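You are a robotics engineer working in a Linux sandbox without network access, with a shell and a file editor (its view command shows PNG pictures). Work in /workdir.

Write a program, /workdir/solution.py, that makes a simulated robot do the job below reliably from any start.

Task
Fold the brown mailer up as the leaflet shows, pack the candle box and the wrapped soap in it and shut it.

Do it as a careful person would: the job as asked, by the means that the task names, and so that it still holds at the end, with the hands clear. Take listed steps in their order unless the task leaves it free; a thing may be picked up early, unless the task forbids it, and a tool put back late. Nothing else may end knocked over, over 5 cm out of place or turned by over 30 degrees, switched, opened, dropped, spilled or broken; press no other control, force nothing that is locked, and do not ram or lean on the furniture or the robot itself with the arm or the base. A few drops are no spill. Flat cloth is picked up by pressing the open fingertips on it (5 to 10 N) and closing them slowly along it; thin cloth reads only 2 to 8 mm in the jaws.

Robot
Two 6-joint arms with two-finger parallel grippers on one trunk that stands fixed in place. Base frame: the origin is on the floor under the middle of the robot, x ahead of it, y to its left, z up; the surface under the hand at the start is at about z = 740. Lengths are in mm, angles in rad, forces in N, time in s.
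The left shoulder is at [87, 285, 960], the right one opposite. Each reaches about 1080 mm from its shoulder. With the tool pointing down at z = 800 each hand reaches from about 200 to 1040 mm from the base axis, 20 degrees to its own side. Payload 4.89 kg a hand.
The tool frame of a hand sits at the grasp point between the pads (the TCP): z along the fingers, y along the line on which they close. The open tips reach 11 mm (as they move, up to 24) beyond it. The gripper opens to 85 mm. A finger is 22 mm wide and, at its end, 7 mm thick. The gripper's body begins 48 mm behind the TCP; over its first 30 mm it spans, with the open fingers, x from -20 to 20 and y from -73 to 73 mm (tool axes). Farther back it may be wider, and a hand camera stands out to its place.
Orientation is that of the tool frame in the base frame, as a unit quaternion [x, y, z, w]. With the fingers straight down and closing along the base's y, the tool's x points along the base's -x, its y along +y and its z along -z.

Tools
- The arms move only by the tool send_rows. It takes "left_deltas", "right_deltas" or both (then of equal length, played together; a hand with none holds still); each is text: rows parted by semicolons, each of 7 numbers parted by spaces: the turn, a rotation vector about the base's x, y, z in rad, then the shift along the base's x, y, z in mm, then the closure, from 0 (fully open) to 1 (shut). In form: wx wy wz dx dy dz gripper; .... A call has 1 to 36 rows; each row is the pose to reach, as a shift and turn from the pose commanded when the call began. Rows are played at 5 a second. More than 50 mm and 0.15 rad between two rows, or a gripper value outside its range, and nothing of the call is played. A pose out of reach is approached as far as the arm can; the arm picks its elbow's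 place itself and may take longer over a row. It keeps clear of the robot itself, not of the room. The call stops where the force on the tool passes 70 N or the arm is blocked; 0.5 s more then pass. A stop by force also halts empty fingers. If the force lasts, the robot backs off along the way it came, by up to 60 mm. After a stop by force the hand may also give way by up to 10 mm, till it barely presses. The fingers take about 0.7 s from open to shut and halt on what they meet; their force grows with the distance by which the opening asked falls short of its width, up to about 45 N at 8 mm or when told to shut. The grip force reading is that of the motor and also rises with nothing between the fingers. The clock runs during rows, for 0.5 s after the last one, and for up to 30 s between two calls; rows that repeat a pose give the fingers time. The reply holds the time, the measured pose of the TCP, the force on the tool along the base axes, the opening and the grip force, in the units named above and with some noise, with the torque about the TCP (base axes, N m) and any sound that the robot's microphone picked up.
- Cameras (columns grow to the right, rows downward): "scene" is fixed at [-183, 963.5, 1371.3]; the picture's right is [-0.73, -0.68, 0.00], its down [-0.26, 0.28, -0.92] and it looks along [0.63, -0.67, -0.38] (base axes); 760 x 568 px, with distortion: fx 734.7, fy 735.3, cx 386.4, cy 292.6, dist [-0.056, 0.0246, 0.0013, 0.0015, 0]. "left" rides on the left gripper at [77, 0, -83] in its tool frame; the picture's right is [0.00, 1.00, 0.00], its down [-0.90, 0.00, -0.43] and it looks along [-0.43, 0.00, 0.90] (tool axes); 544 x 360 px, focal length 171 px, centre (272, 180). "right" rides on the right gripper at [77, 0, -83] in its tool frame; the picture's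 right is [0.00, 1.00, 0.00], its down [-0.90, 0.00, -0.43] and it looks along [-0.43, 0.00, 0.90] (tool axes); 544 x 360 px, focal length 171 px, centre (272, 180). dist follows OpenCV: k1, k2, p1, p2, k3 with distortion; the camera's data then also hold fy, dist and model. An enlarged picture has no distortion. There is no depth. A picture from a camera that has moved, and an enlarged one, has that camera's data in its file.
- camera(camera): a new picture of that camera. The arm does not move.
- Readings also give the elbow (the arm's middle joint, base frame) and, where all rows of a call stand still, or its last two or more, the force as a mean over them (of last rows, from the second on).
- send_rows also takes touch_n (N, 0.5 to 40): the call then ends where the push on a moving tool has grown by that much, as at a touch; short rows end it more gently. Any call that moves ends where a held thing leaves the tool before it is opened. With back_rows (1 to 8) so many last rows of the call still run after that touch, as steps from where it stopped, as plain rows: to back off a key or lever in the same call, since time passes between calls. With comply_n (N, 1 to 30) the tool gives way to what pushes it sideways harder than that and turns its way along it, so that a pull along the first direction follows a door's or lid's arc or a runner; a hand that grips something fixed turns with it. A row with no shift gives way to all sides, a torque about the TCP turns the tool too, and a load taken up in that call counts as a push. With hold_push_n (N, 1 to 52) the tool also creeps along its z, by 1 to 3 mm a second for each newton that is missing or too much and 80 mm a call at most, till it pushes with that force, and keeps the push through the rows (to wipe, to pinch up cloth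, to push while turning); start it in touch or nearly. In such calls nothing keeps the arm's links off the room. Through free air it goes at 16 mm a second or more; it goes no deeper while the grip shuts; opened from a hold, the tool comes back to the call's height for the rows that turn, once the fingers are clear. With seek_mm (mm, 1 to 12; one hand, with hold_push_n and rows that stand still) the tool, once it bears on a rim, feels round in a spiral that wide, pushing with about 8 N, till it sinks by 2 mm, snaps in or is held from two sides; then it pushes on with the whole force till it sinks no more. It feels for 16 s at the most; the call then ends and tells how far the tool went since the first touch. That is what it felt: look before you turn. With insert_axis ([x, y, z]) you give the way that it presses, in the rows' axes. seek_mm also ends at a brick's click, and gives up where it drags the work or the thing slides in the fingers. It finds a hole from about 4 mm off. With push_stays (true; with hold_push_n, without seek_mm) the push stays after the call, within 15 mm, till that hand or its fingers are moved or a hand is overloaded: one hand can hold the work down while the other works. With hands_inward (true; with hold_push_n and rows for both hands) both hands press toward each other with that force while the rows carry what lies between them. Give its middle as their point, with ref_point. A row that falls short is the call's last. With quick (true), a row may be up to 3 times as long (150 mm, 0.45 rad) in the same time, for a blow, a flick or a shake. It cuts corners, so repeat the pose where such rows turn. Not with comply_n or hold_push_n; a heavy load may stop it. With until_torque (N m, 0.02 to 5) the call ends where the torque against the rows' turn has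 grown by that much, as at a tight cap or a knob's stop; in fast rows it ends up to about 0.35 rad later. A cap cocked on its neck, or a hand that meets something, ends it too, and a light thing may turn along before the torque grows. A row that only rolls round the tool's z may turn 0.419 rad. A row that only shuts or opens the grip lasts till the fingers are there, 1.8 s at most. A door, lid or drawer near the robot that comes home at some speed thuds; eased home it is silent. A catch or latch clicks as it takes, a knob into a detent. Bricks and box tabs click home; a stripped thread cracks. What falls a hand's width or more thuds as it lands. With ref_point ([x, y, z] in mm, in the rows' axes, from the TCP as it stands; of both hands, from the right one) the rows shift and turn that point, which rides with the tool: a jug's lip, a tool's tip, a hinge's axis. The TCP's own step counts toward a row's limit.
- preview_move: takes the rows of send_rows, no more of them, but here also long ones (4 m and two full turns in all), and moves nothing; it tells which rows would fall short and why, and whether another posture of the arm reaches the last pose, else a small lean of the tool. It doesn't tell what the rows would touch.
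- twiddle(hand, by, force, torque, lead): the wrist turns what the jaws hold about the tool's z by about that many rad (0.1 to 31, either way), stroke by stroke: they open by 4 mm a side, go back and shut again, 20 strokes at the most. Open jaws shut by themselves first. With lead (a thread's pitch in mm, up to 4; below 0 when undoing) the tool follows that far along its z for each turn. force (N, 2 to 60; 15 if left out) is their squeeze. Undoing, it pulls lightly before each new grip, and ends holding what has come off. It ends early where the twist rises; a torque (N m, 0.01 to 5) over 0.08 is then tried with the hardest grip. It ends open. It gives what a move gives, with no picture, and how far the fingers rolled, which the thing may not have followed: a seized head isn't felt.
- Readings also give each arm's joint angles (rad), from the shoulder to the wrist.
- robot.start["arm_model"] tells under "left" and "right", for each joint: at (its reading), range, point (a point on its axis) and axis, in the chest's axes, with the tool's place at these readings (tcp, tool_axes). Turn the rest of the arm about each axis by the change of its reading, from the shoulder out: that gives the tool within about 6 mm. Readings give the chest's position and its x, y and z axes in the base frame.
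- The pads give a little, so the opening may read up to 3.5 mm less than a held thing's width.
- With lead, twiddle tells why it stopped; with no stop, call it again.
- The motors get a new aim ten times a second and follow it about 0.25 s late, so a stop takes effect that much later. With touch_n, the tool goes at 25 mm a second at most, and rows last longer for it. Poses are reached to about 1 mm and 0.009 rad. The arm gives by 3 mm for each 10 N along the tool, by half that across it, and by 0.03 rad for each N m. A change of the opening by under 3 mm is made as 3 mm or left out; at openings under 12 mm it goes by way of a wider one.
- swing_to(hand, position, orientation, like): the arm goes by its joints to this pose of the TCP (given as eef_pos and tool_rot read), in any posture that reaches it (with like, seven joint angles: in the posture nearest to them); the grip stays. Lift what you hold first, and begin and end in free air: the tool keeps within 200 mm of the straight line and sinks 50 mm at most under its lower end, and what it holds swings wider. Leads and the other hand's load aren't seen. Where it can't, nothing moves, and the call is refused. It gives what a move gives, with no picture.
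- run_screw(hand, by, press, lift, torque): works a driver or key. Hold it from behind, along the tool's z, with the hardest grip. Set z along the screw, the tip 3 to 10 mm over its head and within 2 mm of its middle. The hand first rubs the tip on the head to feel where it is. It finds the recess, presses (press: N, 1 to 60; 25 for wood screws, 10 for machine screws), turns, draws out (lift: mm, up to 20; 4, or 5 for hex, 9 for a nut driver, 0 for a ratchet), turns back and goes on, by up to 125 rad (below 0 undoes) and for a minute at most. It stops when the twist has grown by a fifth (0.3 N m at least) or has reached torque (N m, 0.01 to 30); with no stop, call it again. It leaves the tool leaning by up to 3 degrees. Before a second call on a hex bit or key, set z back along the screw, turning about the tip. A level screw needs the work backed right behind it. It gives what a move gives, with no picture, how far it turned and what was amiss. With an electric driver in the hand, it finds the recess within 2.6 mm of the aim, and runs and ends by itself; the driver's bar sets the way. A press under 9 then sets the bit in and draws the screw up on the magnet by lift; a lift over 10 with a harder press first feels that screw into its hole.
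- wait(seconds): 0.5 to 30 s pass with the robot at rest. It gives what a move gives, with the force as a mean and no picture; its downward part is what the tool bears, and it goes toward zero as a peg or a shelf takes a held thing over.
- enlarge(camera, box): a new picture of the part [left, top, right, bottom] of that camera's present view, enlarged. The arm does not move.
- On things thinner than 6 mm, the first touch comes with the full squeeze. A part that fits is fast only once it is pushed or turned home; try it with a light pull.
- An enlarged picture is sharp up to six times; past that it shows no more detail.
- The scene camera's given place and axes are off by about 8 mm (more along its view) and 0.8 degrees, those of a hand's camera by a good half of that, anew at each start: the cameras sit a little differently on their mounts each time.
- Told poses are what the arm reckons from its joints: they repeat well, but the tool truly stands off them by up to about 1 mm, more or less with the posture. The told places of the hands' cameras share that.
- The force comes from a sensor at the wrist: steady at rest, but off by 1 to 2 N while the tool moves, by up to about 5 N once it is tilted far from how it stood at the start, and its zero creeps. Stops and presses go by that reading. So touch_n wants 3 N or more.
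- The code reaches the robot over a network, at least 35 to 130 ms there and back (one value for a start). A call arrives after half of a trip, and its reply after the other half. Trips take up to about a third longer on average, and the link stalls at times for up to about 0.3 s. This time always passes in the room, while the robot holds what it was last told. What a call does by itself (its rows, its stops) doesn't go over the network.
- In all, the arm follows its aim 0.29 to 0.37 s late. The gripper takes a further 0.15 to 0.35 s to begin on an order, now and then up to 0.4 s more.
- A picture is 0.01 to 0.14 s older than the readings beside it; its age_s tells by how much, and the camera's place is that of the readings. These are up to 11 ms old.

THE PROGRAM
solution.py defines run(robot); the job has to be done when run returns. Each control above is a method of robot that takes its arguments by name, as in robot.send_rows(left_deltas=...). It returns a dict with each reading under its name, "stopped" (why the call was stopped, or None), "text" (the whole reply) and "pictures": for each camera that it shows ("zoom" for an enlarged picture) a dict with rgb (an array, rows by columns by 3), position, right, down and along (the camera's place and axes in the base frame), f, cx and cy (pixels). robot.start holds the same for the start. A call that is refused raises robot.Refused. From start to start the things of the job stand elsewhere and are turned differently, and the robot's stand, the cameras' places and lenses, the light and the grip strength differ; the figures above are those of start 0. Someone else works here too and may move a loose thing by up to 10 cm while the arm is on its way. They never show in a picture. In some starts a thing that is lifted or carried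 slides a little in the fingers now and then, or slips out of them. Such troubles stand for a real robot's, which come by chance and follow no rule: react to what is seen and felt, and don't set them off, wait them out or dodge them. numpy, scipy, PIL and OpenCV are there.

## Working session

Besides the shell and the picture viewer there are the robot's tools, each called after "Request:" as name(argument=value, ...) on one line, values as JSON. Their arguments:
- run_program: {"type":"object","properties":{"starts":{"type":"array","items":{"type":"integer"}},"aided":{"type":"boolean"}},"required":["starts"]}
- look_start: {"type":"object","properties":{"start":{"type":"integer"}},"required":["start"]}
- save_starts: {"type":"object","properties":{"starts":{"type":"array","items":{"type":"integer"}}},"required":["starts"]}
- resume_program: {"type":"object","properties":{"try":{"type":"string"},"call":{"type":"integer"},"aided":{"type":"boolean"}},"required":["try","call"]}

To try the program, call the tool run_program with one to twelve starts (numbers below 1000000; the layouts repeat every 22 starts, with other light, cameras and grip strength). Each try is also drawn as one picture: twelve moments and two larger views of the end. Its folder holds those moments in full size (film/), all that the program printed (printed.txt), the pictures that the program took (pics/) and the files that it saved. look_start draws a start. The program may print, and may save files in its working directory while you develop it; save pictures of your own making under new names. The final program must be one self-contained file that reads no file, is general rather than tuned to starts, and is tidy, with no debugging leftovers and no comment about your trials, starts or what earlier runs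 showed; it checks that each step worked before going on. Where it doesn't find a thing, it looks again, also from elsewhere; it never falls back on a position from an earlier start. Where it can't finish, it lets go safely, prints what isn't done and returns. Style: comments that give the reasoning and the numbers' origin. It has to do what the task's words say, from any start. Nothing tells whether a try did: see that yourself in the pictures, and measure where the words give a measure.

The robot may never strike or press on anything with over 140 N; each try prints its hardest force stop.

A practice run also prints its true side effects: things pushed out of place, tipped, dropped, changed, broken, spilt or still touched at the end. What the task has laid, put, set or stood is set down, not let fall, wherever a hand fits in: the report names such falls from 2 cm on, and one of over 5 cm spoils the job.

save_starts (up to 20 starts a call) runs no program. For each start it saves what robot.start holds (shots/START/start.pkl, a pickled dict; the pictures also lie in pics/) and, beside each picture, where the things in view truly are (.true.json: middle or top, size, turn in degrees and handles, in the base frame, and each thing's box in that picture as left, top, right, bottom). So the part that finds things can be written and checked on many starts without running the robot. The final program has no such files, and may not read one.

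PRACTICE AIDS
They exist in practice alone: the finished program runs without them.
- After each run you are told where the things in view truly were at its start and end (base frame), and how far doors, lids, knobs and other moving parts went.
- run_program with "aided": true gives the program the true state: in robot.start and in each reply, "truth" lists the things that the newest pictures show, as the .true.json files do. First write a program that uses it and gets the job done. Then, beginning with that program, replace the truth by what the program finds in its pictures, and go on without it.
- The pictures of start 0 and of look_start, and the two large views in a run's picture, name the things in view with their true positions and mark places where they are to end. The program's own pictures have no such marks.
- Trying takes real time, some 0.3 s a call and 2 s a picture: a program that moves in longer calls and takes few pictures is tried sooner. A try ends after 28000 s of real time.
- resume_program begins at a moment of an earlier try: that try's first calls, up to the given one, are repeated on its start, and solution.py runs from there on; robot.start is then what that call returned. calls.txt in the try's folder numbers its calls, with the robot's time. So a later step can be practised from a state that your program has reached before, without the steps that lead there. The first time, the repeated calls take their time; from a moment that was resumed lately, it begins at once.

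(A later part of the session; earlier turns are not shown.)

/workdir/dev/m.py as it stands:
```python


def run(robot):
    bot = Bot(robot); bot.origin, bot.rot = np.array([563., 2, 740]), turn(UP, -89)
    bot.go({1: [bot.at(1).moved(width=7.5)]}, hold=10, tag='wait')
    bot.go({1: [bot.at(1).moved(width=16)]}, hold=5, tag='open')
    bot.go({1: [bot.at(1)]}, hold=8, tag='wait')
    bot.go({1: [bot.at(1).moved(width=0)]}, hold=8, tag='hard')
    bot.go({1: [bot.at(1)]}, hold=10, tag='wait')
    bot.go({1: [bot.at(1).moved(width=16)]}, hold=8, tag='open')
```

```bash
cd /workdir; ls; ls dev; wc -l dev/*.py; cat mk.sh lg.sh
```

```text
dev
lg.sh
mk.sh
pics
runs
shots
solution.py
start0
tmp
bot.py
chk.py
e1.py
e10.py
e2.py
e3.py
e4.py
e5.py
e6.py
e7.py
e8.py
e9.py
kin.py
lib0.py
m.py
model.py
stages.py
   82 dev/bot.py
   26 dev/chk.py
   18 dev/e1.py
   24 dev/e10.py
   24 dev/e2.py
   26 dev/e3.py
   24 dev/e4.py
   23 dev/e5.py
   29 dev/e6.py
   32 dev/e7.py
   37 dev/e8.py
   22 dev/e9.py
   59 dev/kin.py
   66 dev/lib0.py
   10 dev/m.py
  114 dev/model.py
  176 dev/stages.py
  792 total
cd /workdir; cat dev/model.py dev/bot.py dev/stages.py dev/m.py > solution.py; python3 -c "import solution" && rm -f log.txt
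cd /workdir; d=$(ls -d runs/* | sort -t/ -k2 -n | tail -1); echo $d; grep -v "   cam" $d/log.txt | sed -E 's/[LR][BF]E=(8[3-9]|90) ?//g' | cut -c1-${1:-230}; tail -n 5 $d/printed.txt; tail -n 1 $d/calls.txt | cut -c1-80
```

```bash
cd /workdir; cat dev/model.py dev/bot.py
```

```text
import numpy as np
from scipy.spatial.transform import Rotation

UP = np.array([0.0, 0.0, 1.0])
HAND = {1: 'right', -1: 'left'}


def unit(v):
    v = np.asarray(v, float)
    return v / np.linalg.norm(v)


def turn(axis, degrees):
    return Rotation.from_rotvec(unit(axis) * np.radians(degrees)).as_matrix()


def mirrored(half):
    return half + [(-x, y) for x, y in half[::-1]]


def make_panels():
    panels = {
        'base': (None, (0, 0), (1, 0), mirrored([(108, -61.5), (108, 61.5)])),
        'front': ('base', (0, -61.5), (-1, 0), mirrored([(105, -61.5), (105, -124)])),
        'back': ('base', (0, 61.5), (1, 0), mirrored([(105, 61.5), (105, 124.3)])),
        'lid': ('back', (0, 124.3), (1, 0), mirrored([(97, 124.3), (97, 244.1)])),
        'tuck': ('lid', (0, 244.1), (1, 0), mirrored([(92, 244.1), (92, 277), (87, 291), (73, 298)])),
    }
    ear = [(105, 63.5), (159, 63.5), (162, 66), (162, 106), (136, 119), (105, 121)]
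    right = {
        'front ear': ('front', 105, [(x, -y) for x, y in ear]),
        'back ear': ('back', 105, ear),
        'outer': ('base', 108.2, [(108.2, -62.5), (171.4, -62.5), (171.4, 62.5), (108.2, 62.5)]),
        'top': ('outer', 171.4, [(171.4, -58.5), (178, -58.5), (178, 58.5), (171.4, 58.5)]),
        'inner': ('top', 178, [(178, -58.5), (238.5, -56), (238.5, 56), (178, 58.5)]),
        'wing': ('lid', 97.1, [(97.1, 126), (110, 129), (126, 140), (151, 175), (151, 215), (97.1, 236)]),
    }
    for side in (1, -1):
        for name, (parent, x, outline) in right.items():
            parent = (parent, side) if parent in right else parent
            panels[name, side] = (parent, (side * x, 0), (0, -side), [(side * a, b) for a, b in outline])
    return panels


PANELS = make_panels()


def folded(panel, angles):
    """Rotation and shift that take a panel of the flat blank to its folded place."""
    parent, (x, y), (ax, ay), _ = PANELS[panel]
    if parent is None:
        return np.eye(3), np.zeros(3)
    rot, shift = folded(parent, angles)
    own, pivot = turn((ax, ay, 0), angles.get(panel, 0)), np.array([x, y, 1.5])
    return rot @ own, shift + rot @ (pivot - own @ pivot)


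def spot(panel, angles, x, y, z=1.5):
    rot, shift = folded(panel, angles)
    return rot @ [x, y, z] + shift


def tip_reach(width):
    return np.sqrt(57.5 ** 2 - (width / 2 - 5.5) ** 2) - 33.0


def axes(z, x):
    z = unit(z)
    x = unit(np.asarray(x, float) - z * (z @ x))
    return np.column_stack([x, np.cross(z, x), z])


def aim(side, lean, toward, camera):
    """Tool axes: wrist leaning by `lean` toward azimuth `toward`; camera at azimuth `camera` before the lean."""
    way = lambda a: np.array([side * np.cos(np.radians(a)), np.sin(np.radians(a)), 0.0])
    return turn(np.cross(UP, way(toward)), lean) @ axes(-UP, way(camera))


class Pose:
    """Tool pose by its TCP, axes and opening."""

    def __init__(self, point, rot, width):
        self.point, self.rot, self.width = np.array(point, float), rot, float(width)

    def moved(self, shift=(0, 0, 0), rot=np.eye(3), about=(0, 0, 0), width=None):
        point = rot @ (self.point - about) + about + np.asarray(shift, float)
        return Pose(point, rot @ self.rot, self.width if width is None else width)

    def backed(self, by, width=None):
        return self.moved(-by * self.rot[:, 2], width=width)

    def tip(self):
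        return self.point + self.rot[:, 2] * tip_reach(self.width)


def tips_at(point, rot, width, finger=None):
    """Pose with the middle between the fingertips at point, or the inner edge of the tip that lies toward `finger`."""
    y = 0 if finger is None else np.sign(rot[:, 1] @ finger) * width / 2
    return Pose(np.asarray(point, float) - rot @ [0, y, tip_reach(width)], rot, width)


def rod_at(point, normal, rot):
    """Shut fingers whose nearest corner touches the face with this outward normal at point."""
    x, y, z = np.asarray(normal) @ rot
    clear = max(11 * abs(x) + 7 * abs(y), 7.5 * abs(x) + 13.2 * abs(y) + 7 * z)
    return tips_at(point + clear * np.asarray(normal), rot, 0)


def finger_at(point, normal, rot, width, finger):
    """One open finger, the one toward `finger`, touching the face with this outward normal at point."""
    x, y, z = np.asarray(normal) @ rot
    y *= -np.sign(rot[:, 1] @ finger)
    clear = max(11 * abs(x) + max(0, 7 * y), 7.5 * abs(x) + 13.2 * y + 7 * z)
    return tips_at(point + clear * np.asarray(normal), rot, width, finger)


np.set_printoptions(precision=0, suppress=True, linewidth=220)
LOG = open('log.txt', 'w')
def log(*a): print(*a, file=LOG, flush=True)


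class Bot:
    def __init__(self, robot):
        self.robot, self.T = robot, {}
        self.reading = robot.start
        self.told = {s: self.measured(s) for s in HAND}
        self.origin, self.rot = np.zeros(3), np.eye(3)
        self.note(robot.start); self.scene=None

    def measured(self, side):
        r, h = self.reading, HAND[side]
        w = r[h + '_grip_width']
        return Pose(r[h + '_eef_pos'], Rotation.from_quat(r[h + '_tool_rot']).as_matrix(), 0 if w < 12 else min(85, w))

    def out(self, pose): return pose.moved(self.origin, self.rot)
    def local(self, pose): return pose.moved(-self.origin).moved(rot=self.rot.T)
    def at(self, side): return self.local(self.told[side])
    def force(self, side): return self.rot.T @ self.reading[HAND[side] + '_ft_force']

    def note(self, o):
        self.fresh = []
        for t in o.get('truth') or []:
            n = t['name'].replace('brown mailer ', ''); self.T[n] = t; self.fresh.append(n)

    def angles(self):
        ab = lambda n: ''.join(w[0] for w in n.split()).upper()
        m = self.T.get('brown mailer', {})
        return 'M%s %.0f t%s ' % (np.array(m.get('centre')).astype(int), m.get('yaw'), m.get('tilt')) + ' '.join('%s=%.0f' % (ab(n), self.T[n]['now']) for n in sorted(self.fresh) if 'now' in self.T[n] and abs(self.T[n]['now']) > 1.5)

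    def see(self):
        m = self.T['brown mailer']
        self.origin, self.rot = np.array([*m['centre'][:2], 740.]), turn(UP, m['yaw'])

    def pic(self, at=(0, 0, 50), half=200):
        c = self.scene = self.scene or self.robot.start.get('pictures', {}).get('scene') or self.robot.camera(camera='scene')['pictures']['scene']
        d = self.origin + self.rot @ at - c['position']; z = d @ c['along']; u = c['cx'] + c['f'] * (d @ c['right']) / z; v = c['cy'] + c['f'] * (d @ c['down']) / z; k = half * c['f'] / z
        o = self.robot.enlarge(camera='scene', box=[int(max(0, u - k)), int(max(0, v - k * .75)), int(min(759, u + k)), int(min(567, v + k * .75))])
        self.note(o); log('   pic', self.angles())

    def close(self, side, at, half):
        c = self.robot.camera(camera=HAND[side])['pictures'][HAND[side]]
        d = self.origin + self.rot @ at - c['position']; z = d @ c['along']; u = c['cx'] + c['f'] * (d @ c['right']) / z; v = c['cy'] + c['f'] * (d @ c['down']) / z; k = half * c['f'] / z
        o = self.robot.enlarge(camera=HAND[side], box=[int(max(0, u - k)), int(max(0, v - k * .66)), int(min(543, u + k)), int(min(359, v + k * .66))])
        self.note(o); log('   cam', self.angles())

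    def cam(self, side):
        o = self.robot.camera(camera=HAND[side]); self.note(o); log('   cam', self.angles())

    def go(self, paths, step=45, hold=0, tag='', **options):
        rows = {}
        for side, path in paths.items():
            if np.linalg.norm(self.force(side)) < 3 and np.linalg.norm(self.measured(side).point - self.told[side].point) > 2.5:
                self.told[side] = self.measured(side).moved(width=self.told[side].width)
            a, rows[side] = self.told[side], []
            for b in map(self.out, path):
                swing = Rotation.from_matrix(b.rot @ a.rot.T).as_rotvec()
                n = int(max(np.linalg.norm(b.point - a.point) / step, np.linalg.norm(swing) / 0.14)) + 1
                for k in np.arange(1, n + 1) / n:
                    rows[side].append(Pose(a.point + k * (b.point - a.point), Rotation.from_rotvec(k * swing).as_matrix() @ a.rot, a.width + k * (b.width - a.width)))
                a = b
        count = max(map(len, rows.values())) + hold
        for side in rows: rows[side] += rows[side][-1:] * (count - len(rows[side]))
        first = 0
        while first < count:
            for side in rows:
                a = self.told[side]
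                options[HAND[side] + '_deltas'] = ';'.join(' '.join('%.4f' % v for v in (*Rotation.from_matrix(b.rot @ a.rot.T).as_rotvec(), *(b.point - a.point), np.clip(1 - b.width / 85, 0, 1))) for b in rows[side][first:first + 36])
                self.told[side] = rows[side][first:first + 36][-1]
            o = self.reading = self.robot.send_rows(**options); self.note(o); first += 36
            extra = [l for l in o['text'].split('\n') if not l.startswith(('time', 'left_', 'right_', 'chest', 'left joints', 'right joints')) and 'changed by as much as was asked' not in l]
            if extra and 'held thing left' not in extra[0]: log('   >>', extra)
            if o['stopped'] or 'hold_push_n' in options or 'reach' in o['text']:
                for side in rows: self.told[side] = self.measured(side).moved(width=self.told[side].width)
                break
        if tag: log('%-9s %.0f' % (tag, o['time']), ' | '.join('%s%s F%s T%s w%.0f g%.0f' % (HAND[s][0], self.local(self.measured(s)).tip(), self.force(s), 100 * self.rot.T @ o[HAND[s] + '_torque'], o[HAND[s] + '_grip_width'], o[HAND[s] + '_gripper_force']) for s in paths), *['(%.0f)' % self.force(s)[2] for s in HAND if s not in paths], 'STOP' if o['stopped'] else '', self.angles())
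        return o
```

```bash
cd /workdir; cat dev/stages.py dev/m.py
```

```text
def standby(side):
    return tips_at([side * 290, -30, 210], aim(side, 15, 0, -90), 85)


def press_pose(side, x, y, width, lean=5, toward=-90, camera=-90):
    pose = tips_at([side * x, y, 3], aim(side, lean, toward, camera), width)
    return pose.moved(UP * 11 * abs(pose.rot[2, 0]))


def hold_down(bot, side, pose, height=90):
    bot.go({side: [pose.moved(UP * height), pose.moved(UP * 12), pose.moved(UP * 3)]})
    bot.go({side: [pose]}, hold=9, hold_push_n=32, push_stays=True, insert_axis=[0, 0, -1], tag='hold')


def let_up(bot, side, height=100):
    bot.go({side: [bot.at(side).moved(UP * 20)]}, step=8)
    bot.go({side: [bot.at(side).moved(UP * height)]})


def pinch_front(side, angle, width, radius=33, off=0):
    rot, _ = folded('front', {'front': angle})
    return tips_at(spot('front', {'front': angle}, side * 45, -61.5 - radius, 1.5 + off), axes(rot[:, 1], [side, 0, 0]), width)


def fold_front(bot):
    hold_down(bot, 1, press_pose(1, 62, 15, 50, 30, 0, 0))
    rot = aim(-1, 35, -90, 0)
    under = lambda y, z: tips_at([-45, y, z], rot, 85, -UP)
    lifted = lambda a: tips_at(spot('front', {'front': a}, -45, -124, 0) + 12 * rot[:, 2], rot, 85, -UP)
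    bot.go({-1: [under(-160, 60), under(-150, 0), under(-130, -12), under(-118, -11)]}, tag='under')
    bot.go({-1: [lifted(a) for a in (5, 10, 20, 30, 40, 50)]}, step=8, tag='50')
    bot.go({-1: [pinch_front(-1, 55, w, 34 + w * 13 / 85, w / 2 - 1.5) for w in (85, 70, 55, 40, 25, 12)] + [pinch_front(-1, 55, 0, 34)]}, step=8, hold=4, tag='pinch')
    let_up(bot, 1)
    bot.go({1: [standby(1)]})
    bot.go({-1: [pinch_front(-1, a, 0) for a in np.linspace(55, 146, 12)]}, step=8, hold=2, tag='146')
    bot.go({-1: [pinch_front(-1, a, 0) for a in np.linspace(146, 80, 8)]}, step=8, tag='80')


def slide_to(bot, side, origin, rot):
    grip = bot.at(side)
    bot.origin, bot.rot = np.array(origin, float), rot
    bot.go({side: [grip]}, step=15, tag='slid')


def under_tuck(angle, width=85):
    x = np.interp(angle, (7, 40), (68, 58))
    off = np.interp(angle, (7, 40, 60, 90, 112), (18, 26, 21, 11, 12))
    return tips_at(spot('lid', {'back': angle}, x, 267, -off), aim(1, 52, 0, -90), width, -UP)


def on_back(angle, y=112):
    rot = aim(1, np.interp(y, (112, 267), (40, 50)), np.interp(y, (112, 190, 267), (25, 25, 5)), 180)
    return rod_at(spot('lid', {'back': angle}, np.interp(y, (112, 267), (30, 60)), y, 0), -folded('back', {'back': angle})[0][:, 2], rot)


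def fold_back(bot):
    grip = bot.at(-1)
    start = under_tuck(6.8)
    bot.go({-1: [grip.moved(rot=turn((0, -1, 0), 10), about=(-241, 0, 0))], 1: [start.moved((70, 15, 100)), start.moved((55, 15, 0))]}, step=30, tag='rolled')
    bot.go({1: [start.moved((25, 0, 0)), start]}, step=15, tag='rod')
    bot.go({-1: [grip]}, step=8, tag='down')
    bot.go({-1: [grip.moved(width=40)]}, hold=3, tag='open')
    bot.go({-1: [grip.backed(90, 40)]})
    hold_down(bot, -1, press_pose(-1, 50, -18, 70, 0))
    bot.go({1: [under_tuck(a) for a in np.linspace(8, 98, 12)]}, step=20, hold=1, tag='100')
    bot.go({1: [under_tuck(a) for a in np.linspace(98, 42, 6)]}, step=20, tag='42')
    let_up(bot, -1)
    hold_down(bot, -1, press_pose(-1, 205, 0, 85, 25, 0, 0))
    bot.go({1: [under_tuck(a) for a in np.linspace(42, 105, 8)] + [under_tuck(108, 0)]}, step=20, hold=1, tag='108')
    bot.go({1: [on_back(112, 267)]}, step=20, tag='112')
    bot.go({1: [on_back(a, y) for a, y in zip(np.linspace(112, 122, 4), np.linspace(267, 112, 4))]}, step=12, hold=1, tag='slid')
    bot.go({1: [on_back(a) for a in np.linspace(122, 140, 4)]}, step=5, hold=2, tag='140')
    bot.go({1: [on_back(a) for a in np.linspace(140, 158, 4)]}, step=5, hold=3, tag='158')
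    bot.go({1: [on_back(a) for a in np.linspace(158, 115, 5)] + [on_back(115).moved((40, 70, 10)), on_back(115).moved((190, 70, 100))]}, step=20, tag='80')
    let_up(bot, -1)
    bot.go({s: [standby(s)] for s in HAND}, tag='done')


EAR_AIMS = {'back': ((0, 45, 25), (45, 45, 0), (90, 40, -20), (130, 30, -45), (165, 22, -70)),
            'front': ((0, 40, -30), (45, 40, -20), (90, 40, 0), (130, 30, 20), (165, 20, 50))}


def on_ear(side, wall, angle, gap=0):
    panel, way = (wall + ' ear', side), 1 if wall == 'back' else -1
    angles = {wall: np.interp(angle, (-30, 0, 90, 150), (80, 88, 86, 70)), panel: angle}
    keys = np.array(EAR_AIMS[wall])
    lean, toward = (np.interp(angle, keys[:, 0], keys[:, k]) for k in (1, 2))
    return rod_at(spot(panel, angles, side * 147, way * 82, -gap), -folded(panel, angles)[0][:, 2], aim(side, lean, toward, -90))


def fold_ear(bot, side, wall):
    start = on_ear(side, wall, -25, 10)
    bot.go({side: [start.backed(30).moved(UP * 80), start.backed(30), start]}, tag=wall + ' ear')
    bot.go({side: [on_ear(side, wall, a) for a in np.linspace(-25, 90, 10)]}, step=10, tag='  90')
    bot.go({side: [on_ear(side, wall, a) for a in np.linspace(90, 165, 7)]}, step=10, hold=1, tag='  165')
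    bot.go({side: [on_ear(side, wall, a) for a in np.linspace(165, 65, 7)] + [on_ear(side, wall, 65).backed(110)]}, step=20, tag='  off')


def fold_ears(bot, side):
    hold_down(bot, -side, press_pose(-side, 45, -8, 60, 0))
    for wall in ('back', 'front'):
        fold_ear(bot, side, wall)
    let_up(bot, -side)
    bot.go({s: [standby(s)] for s in HAND}, tag='done')


def on_side(side, outer, top, inner, radius, lean, finger, gap=0, y=-8):
    angles = {('outer', side): outer, ('top', side): top, ('inner', side): inner}
    point, normal = spot(('inner', side), angles, side * (178 + radius), y, -gap), -folded(('inner', side), angles)[0][:, 2]
    width = 75 if finger > 0 else 65 if outer < 80 else (117 - side * point[0]) / np.cos(np.radians(lean))
    return finger_at(point, normal, aim(side, lean, 0, -90), width, [finger * side, 0, 0])


CREASE = ((55, 0, 0, 46, 35), (70, 0, 0, 35, 35), (88, 0, 0, 16, 33), (90, 20, 4, 16, 28), (90, 45, 6, 16, 18), (90, 66, 8, 16, 10))
ROLL = ((48, 35, 0, 42, 40), (62, 55, 0, 42, 38), (75, 65, 0, 42, 35), (85, 78, 4, 40, 30), (86, 88, 10, 38, 20), (87, 90, 24, 37, 10), (88, 90, 40, 38, 3), (89, 90, 55, 42, 0), (90, 90, 70, 49, 0))


def grip_front(bot, side):
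    pose = lambda y, w: tips_at([side * 45, y, 38], aim(side, 25, 0, 0), w)
    bot.go({side: [pose(-66, 60).backed(100), pose(-66, 60)]})
    bot.go({side: [pose(-62, 0)]}, hold=5)
    bot.go({side: [pose(-61.5, 0).moved(-2 * UP)]}, hold=1, tag='grip')


def crease_side(bot, side, pivot):
    grip = bot.at(-side)
    rot = aim(side, 35, 0, -90)
    lifted = lambda a: tips_at(spot(('inner', side), {('outer', side): a}, side * 238.5, -8, 0) + 12 * rot[:, 2], rot, 85, -UP)
    start = lifted(7)
    tilt = np.degrees(34 / (238 + pivot))
    bot.go({-side: [grip.moved(rot=turn((0, -side, 0), tilt), about=(-side * pivot, 0, 0))], side: [start.moved((side * 30, 0, 100)), start.moved((side * 30, 0, 0))]}, step=30, tag='rolled')
    bot.go({side: [start]}, step=10, tag='under')
    bot.go({-side: [grip]}, step=6, tag='down')
    bot.go({side: [lifted(a) for a in np.linspace(7, 50, 7)]}, step=12, tag='50')
    bot.go({side: [on_side(side, *k, 1) for k in CREASE]}, step=5, hold=2, tag='crease')
    bot.go({side: [on_side(side, *k, 1) for k in ((90, 35, 0, 16, 20), (70, 35, 0, 25, 30), (45, 35, 0, 35, 35))] + [on_side(side, 45, 35, 0, 35, 35, 1, 30)]}, step=10, tag='back')


def roll_side(bot, side):
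    start = on_side(side, *ROLL[0], -1, 20)
    bot.go({side: [start.moved((0, 0, 30)), start]})
    for part in (ROLL[:6], ROLL[6:]):
        bot.go({side: [on_side(side, *k, -1) for k in part]}, step=5, hold=1, tag='roll %d' % part[-1][2])
    latch(bot, side)


def latch(bot, side):
    bot.go({side: [palm_on(side, 100, 72, 33)]}, step=6, tag='lean')
    bot.go({side: [palm_on(side, 104.9, 70, w) for w in (13, 7.5)]}, step=1.5, hold=4, tag='squeeze')
    bot.go({side: [bot.at(side)]}, hold=10, hold_push_n=50, insert_axis=[0, 0, -1], tag='push')
    bot.go({side: [bot.at(side).moved(UP * 18)]}, step=6, hold=1, tag='up')
    bot.go({side: [bot.at(side).moved(width=40)]}, hold=3, tag='open')
    top = tips_at([side * 105, -5, 69], aim(side, 0, 0, -90), 0)
    bot.go({side: [bot.at(side).backed(80), top.moved(UP * 20), top.moved(UP * 19)]}, hold=2)
    bot.go({side: [top]}, step=10)
    bot.go({side: [top]}, hold=8, hold_push_n=42, tag='seat')
    let_up(bot, side, 60)


def on_ears(side, angle, gap=0):
    x, y, z = spot(('back ear', side), {'back': angle, ('back ear', side): 85}, side * 152, 111)
    return tips_at([x, 0, z + gap], aim(side, 0, 0, 0), 2 * y - 7)


def press_ears(bot, side):
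    bot.go({side: [bot.at(side).moved(width=40)]}, hold=3)
    bot.go({side: [bot.at(side).backed(70), on_ears(side, 62, 40), on_ears(side, 62, 6)]}, tag='over')
    bot.go({side: [on_ears(side, a, -1) for a in np.linspace(62, 91, 8)]}, step=3, hold=2, tag='ears')
    bot.go({side: [bot.at(side)]}, hold=6, hold_push_n=20, push_stays=True, tag='press')


def palm_on(side, x, height, width, lean=38):
    rot = aim(side, lean, -90, -90)
    return Pose([side * x, -17, height] - rot @ [11, 0, -50], rot, width)


def run(robot):
    bot = Bot(robot); bot.origin, bot.rot = np.array([563., 2, 740]), turn(UP, -89)
    bot.go({1: [bot.at(1).moved(width=7.5)]}, hold=10, tag='wait')
    bot.go({1: [bot.at(1).moved(width=16)]}, hold=5, tag='open')
    bot.go({1: [bot.at(1)]}, hold=8, tag='wait')
    bot.go({1: [bot.at(1).moved(width=0)]}, hold=8, tag='hard')
    bot.go({1: [bot.at(1)]}, hold=10, tag='wait')
    bot.go({1: [bot.at(1).moved(width=16)]}, hold=8, tag='open')
```

View /workdir/start0/pics/000_scene.png

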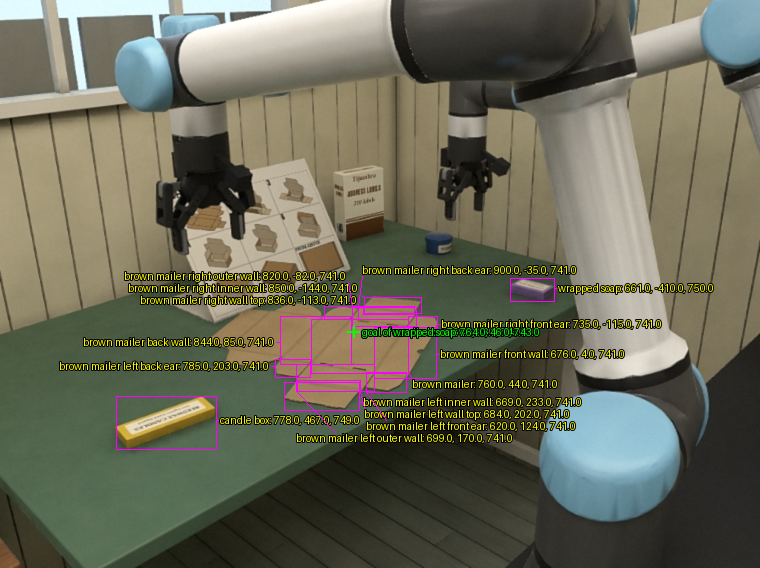

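```bash
cd /workdir; ls runs | tail -12; cat runs/032_start2/log.txt | cut -c1-260; echo; cat runs/033_start2/log.txt | cut -c1-260; cat dev/chk.py; cat tmp/sheet.py; cat tmp/hand.py
```

```text
025_start2
026_start2
027_start2
028_start2
029_start2
030_start2
031_start2
032_start2
033_start2
034_start2
035_start2
036_start2
lean      276 r[100.  31.  22.] F[-1. -1.  1.] T[0. 6. 7.] w33 g1 (19)  M[565   3 741] -88 t0 BW=91 FW=91 LBE=85 LFE=84 LLW=-2 RIW=74 ROW=89 RWT=86
squeeze   278 r[105.  32.  21.] F[-0.  1.  4.] T[-68. -16.  30.] w10 g38 (19)  M[565   2 741] -88 t0 BW=91 FW=91 LBE=85 LFE=84 LLW=-2 RIW=111 ROW=90 RWT=69
down      280 r[105.  32.  21.] F[ 2. -1. 19.] T[-39. -15.  32.] w10 g38 (19)  M[565   2 741] -88 t0 BW=91 FW=91 LBE=85 LFE=84 LLW=-2 RIW=111 ROW=90 RWT=69
down      282 r[105.  33.  21.] F[ 3. -4. 33.] T[-14. -22.  30.] w10 g38 (20)  M[565   2 741] -88 t0 BW=91 FW=91 LBE=85 LFE=84 LLW=-2 RIW=111 ROW=90 RWT=69
down      284 r[105.  33.  21.] F[ 5. -6. 43.] T[  6. -16.  35.] w10 g38 (20)  M[565   2 741] -88 t0 BW=91 FW=91 LBE=85 LFE=84 LLW=-2 RIW=111 ROW=90 RWT=70
down      286 r[105.  33.  21.] F[ 5. -7. 51.] T[ 25. -17.  35.] w10 g38 (20)  M[566   2 741] -88 t0 BW=91 FW=91 LBE=85 LFE=84 LLW=-2 RIW=110 ROW=90 RWT=70
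down      288 r[105.  34.  17.] F[ 5. -7. 52.] T[ 45. -14.  39.] w10 g39 (20)  M[566   2 741] -88 t0 BW=91 FW=91 LBE=85 LFE=84 LLW=-2 RIW=109 ROW=90 RWT=71
down      290 r[105.  34.  13.] F[ 5. -5. 52.] T[ 44. -22.  39.] w10 g39 (20)  M[566   2 741] -88 t0 BW=91 FW=91 LBE=85 LFE=84 LLW=-2 RIW=104 ROW=90 RWT=76
   cam M[566   2 741] -88 t0 BW=91 LBE=85 LFE=84 LLW=-2 RFE=90 RIW=104 ROW=90 RWT=76
up        292 r[105.  33.  14.] F[-1.  0.  0.] T[ 62. -19.  20.] w10 g38 (21)  M[565   3 742] -88 t0 BW=91 LBE=85 LFE=85 LLW=-2 RFE=90 RIW=102 ROW=90 RWT=78
open      294 r[105.  31.  17.] F[-0.  0. -0.] T[-3. -1.  0.] w40 g0 (21)  M[565   2 742] -88 t0 BW=91 LBE=86 LFE=85 LLW=-2 RFE=90 RIW=101 ROW=90 RWT=78
   cam M[565   2 742] -88 t0 BW=91 LBE=86 LFE=85 LLW=-2 RFE=90 RIW=101 ROW=90 RWT=78

up        297 r[105. -10.  84.] F[-0. -0.  0.] T[-1.  0.  2.] w0 g37 (19)  M[565   2 742] -88 t0 BW=91 FW=91 LBE=85 LFE=85 LLW=-2 RIW=101 ROW=90 RWT=78
down      299 r[105. -10.  68.] F[0. 0. 0.] T[-3.  7.  1.] w0 g37 (19)  M[565   3 742] -88 t0 BW=91 FW=91 LBE=85 LFE=85 LLW=-2 RIW=101 ROW=90 RWT=78
down      301 r[105. -10.  67.] F[ 1. -0.  4.] T[-3.  8.  0.] w0 g37 (21)  M[565   3 741] -88 t0 BW=91 FW=91 LBE=85 LFE=85 LLW=-2 RIW=101 ROW=90 RWT=78
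   >> ['heard: click, click']
down      302 r[105. -10.  66.] F[ 1. -1. 11.] T[-11.   4.   0.] w0 g37 (21)  M[565   3 741] -88 t0 BW=91 FW=91 LBE=85 LFE=85 LLW=-2 RIW=99 ROW=90 RWT=80
down      304 r[105. -10.  66.] F[ 2. -3. 19.] T[-15.   4.  -1.] w0 g36 (20)  M[565   3 741] -88 t0 BW=91 FW=91 LBE=85 LFE=85 LLW=-2 RIW=99 ROW=90 RWT=80
down      305 r[105. -10.  66.] F[ 1. -5. 25.] T[-20.   4.  -2.] w0 g36 (20)  M[565   3 741] -88 t0 BW=91 FW=91 LBE=85 LFE=85 LLW=-2 RIW=96 ROW=90 RWT=85
down      307 r[104. -10.  65.] F[ 1. -6. 30.] T[-27.  12.  -2.] w0 g36 (20)  M[565   3 741] -88 t0 BW=91 FW=91 LBE=85 LFE=85 LLW=-2 RIW=93 ROW=90 RWT=88
down      308 r[104. -10.  65.] F[ 1. -8. 37.] T[-29.   3.  -1.] w0 g36 (20)  M[565   3 741] -88 t0 BW=91 FW=91 LBE=85 LFE=85 LLW=-2 RIW=89 ROW=90 RWT=91
down      310 r[104. -10.  65.] F[ 2. -9. 44.] T[-37.  -1.   2.] w0 g36 (19)  M[565   3 741] -88 t0 BW=91 FW=91 LBE=85 LFE=84 LLW=-2 RIW=87 ROW=90 RWT=94
up        312 r[105. -10.  84.] F[ 0.  0. -0.] T[-7.  5.  0.] w0 g37 (21)  M[565   3 742] -88 t0 BW=91 FW=91 LBE=85 LFE=84 LLW=-2 RIW=87 ROW=90 RWT=93
done      319 r[290. -30. 209.] F[0. 0. 0.] T[-5.  1.  3.] w85 g0 | l[-290.  -31.  202.] F[-1. -0. -1.] T[  2. -14.  -2.] w85 g0  M[566   3 741] -89 t0 LBE=85 LFE=84 RIW=87 ROW=90 RWT=93
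   pic M[566   3 741] -89 t0 LBE=85 LFE=84 RFE=90 RIW=87 ROW=90 RWT=93
import sys; sys.path.insert(0,'/workdir/dev')
from model import *
import kin
np.set_printoptions(precision=1,suppress=True,linewidth=200)
def nm(n): return n if isinstance(n,str) else n[0]+('R' if n[1]>0 else 'L')
def cloud(p,parts=('padp','padm','body')):
    g=kin.gripper(p.width); return np.vstack([g[k] for k in parts])@p.rot.T+p.point
def clear(p,ang,touch=(),table=True,k=3):
    """clearances; for panels in touch the pads are left out"""
    A=cloud(p); B=cloud(p,('body',)); out={}
    for n in PANELS:
        r,t=folded(n,ang); out[nm(n)]=kin.panel_dist(B if n in touch else A,r,t+r@[0,0,1.5],np.array(PANELS[n][3],float))
        if n in touch: out[nm(n)+'(pad)']=kin.panel_dist(cloud(p,('padp','padm')),r,t+r@[0,0,1.5],np.array(PANELS[n][3],float))
    if table: out['table']=(B if 'table' in touch else A)[:,2].min()
    return out
def show(p,ang,touch=(),table=True,k=4):
    o=clear(p,ang,touch,table); return ' '.join('%s=%.0f'%x for x in sorted(o.items(),key=lambda x:x[1])[:k])
MW=turn(UP,-90)
def arm(side,p,cx=675,q=None):
    a=kin.Arm(HAND[side]); P=MW@p.point+[cx,0,740]; q,e=a.ik(P,MW@p.rot,q,n=80); return q,e,a.caps(q)
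def arms(pl,pr,cx=675):
    ql,el,cl=arm(-1,pl,cx); qr,er,cr=arm(1,pr,cx)
    d=min(kin.segd(a[0],a[1],b[0],b[1])-a[2]-b[2] for a in cl for b in cr)
    from scipy.spatial import cKDTree
    g=cKDTree(cloud(pl)).query(cloud(pr))[0].min()
    return 'errL %.0f errR %.0f arm-arm %.0f grip-grip %.0f'%(el,er,d,g)
import cv2,numpy as np,glob,sys,os
# usage: sheet.py [run] [pattern] [cols] [width] [from] [to]
a=sys.argv[1:]
run=a[0] if a and a[0]!='-' else sorted(glob.glob('runs/*'),key=lambda s:int(s[5:].split('_')[0]))[-1]
if not run.startswith('runs'): run=glob.glob('runs/%03d_*'%int(run))[0]
pat=a[1] if len(a)>1 else 'zoom'
cols=int(a[2]) if len(a)>2 else 3
W=int(a[3]) if len(a)>3 else 500
f=sorted(glob.glob(run+'/film/*.png')) if pat=='film' else sorted(glob.glob(run+'/pics/*%s*.png'%pat))
if len(a)>4: f=f[int(a[4]):int(a[5]) if len(a)>5 else None]
ims=[]
H=None
for x in f:
    i=cv2.imread(x); H=H or int(W*i.shape[0]/i.shape[1]); i=cv2.resize(i,(W,H),interpolation=cv2.INTER_AREA); cv2.putText(i,os.path.basename(x)[:-4],(4,16),0,.55,(0,0,255),2); ims.append(i)
while len(ims)%cols: ims.append(ims[0]*0)
cv2.imwrite('tmp/a.png',np.vstack([np.hstack(ims[k:k+cols]) for k in range(0,len(ims),cols)])); print(run,len(f))
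import cv2,glob,numpy as np,sys
d=sorted(glob.glob('runs/*'))[-1]
cam=sys.argv[1]; n=int(sys.argv[2]); k=float(sys.argv[3]) if len(sys.argv)>3 else 1.3
fs=sorted(glob.glob(d+'/pics/*%s.png'%cam))[-n:]
ims=[cv2.resize(cv2.imread(f)[40:340,122:422],None,fx=k,fy=k,interpolation=cv2.INTER_CUBIC) for f in fs]
while len(ims)%3: ims.append(ims[0]*0)
cv2.imwrite('tmp/a.png',np.vstack([np.hstack(ims[i:i+3]) for i in range(0,len(ims),3)]))
```

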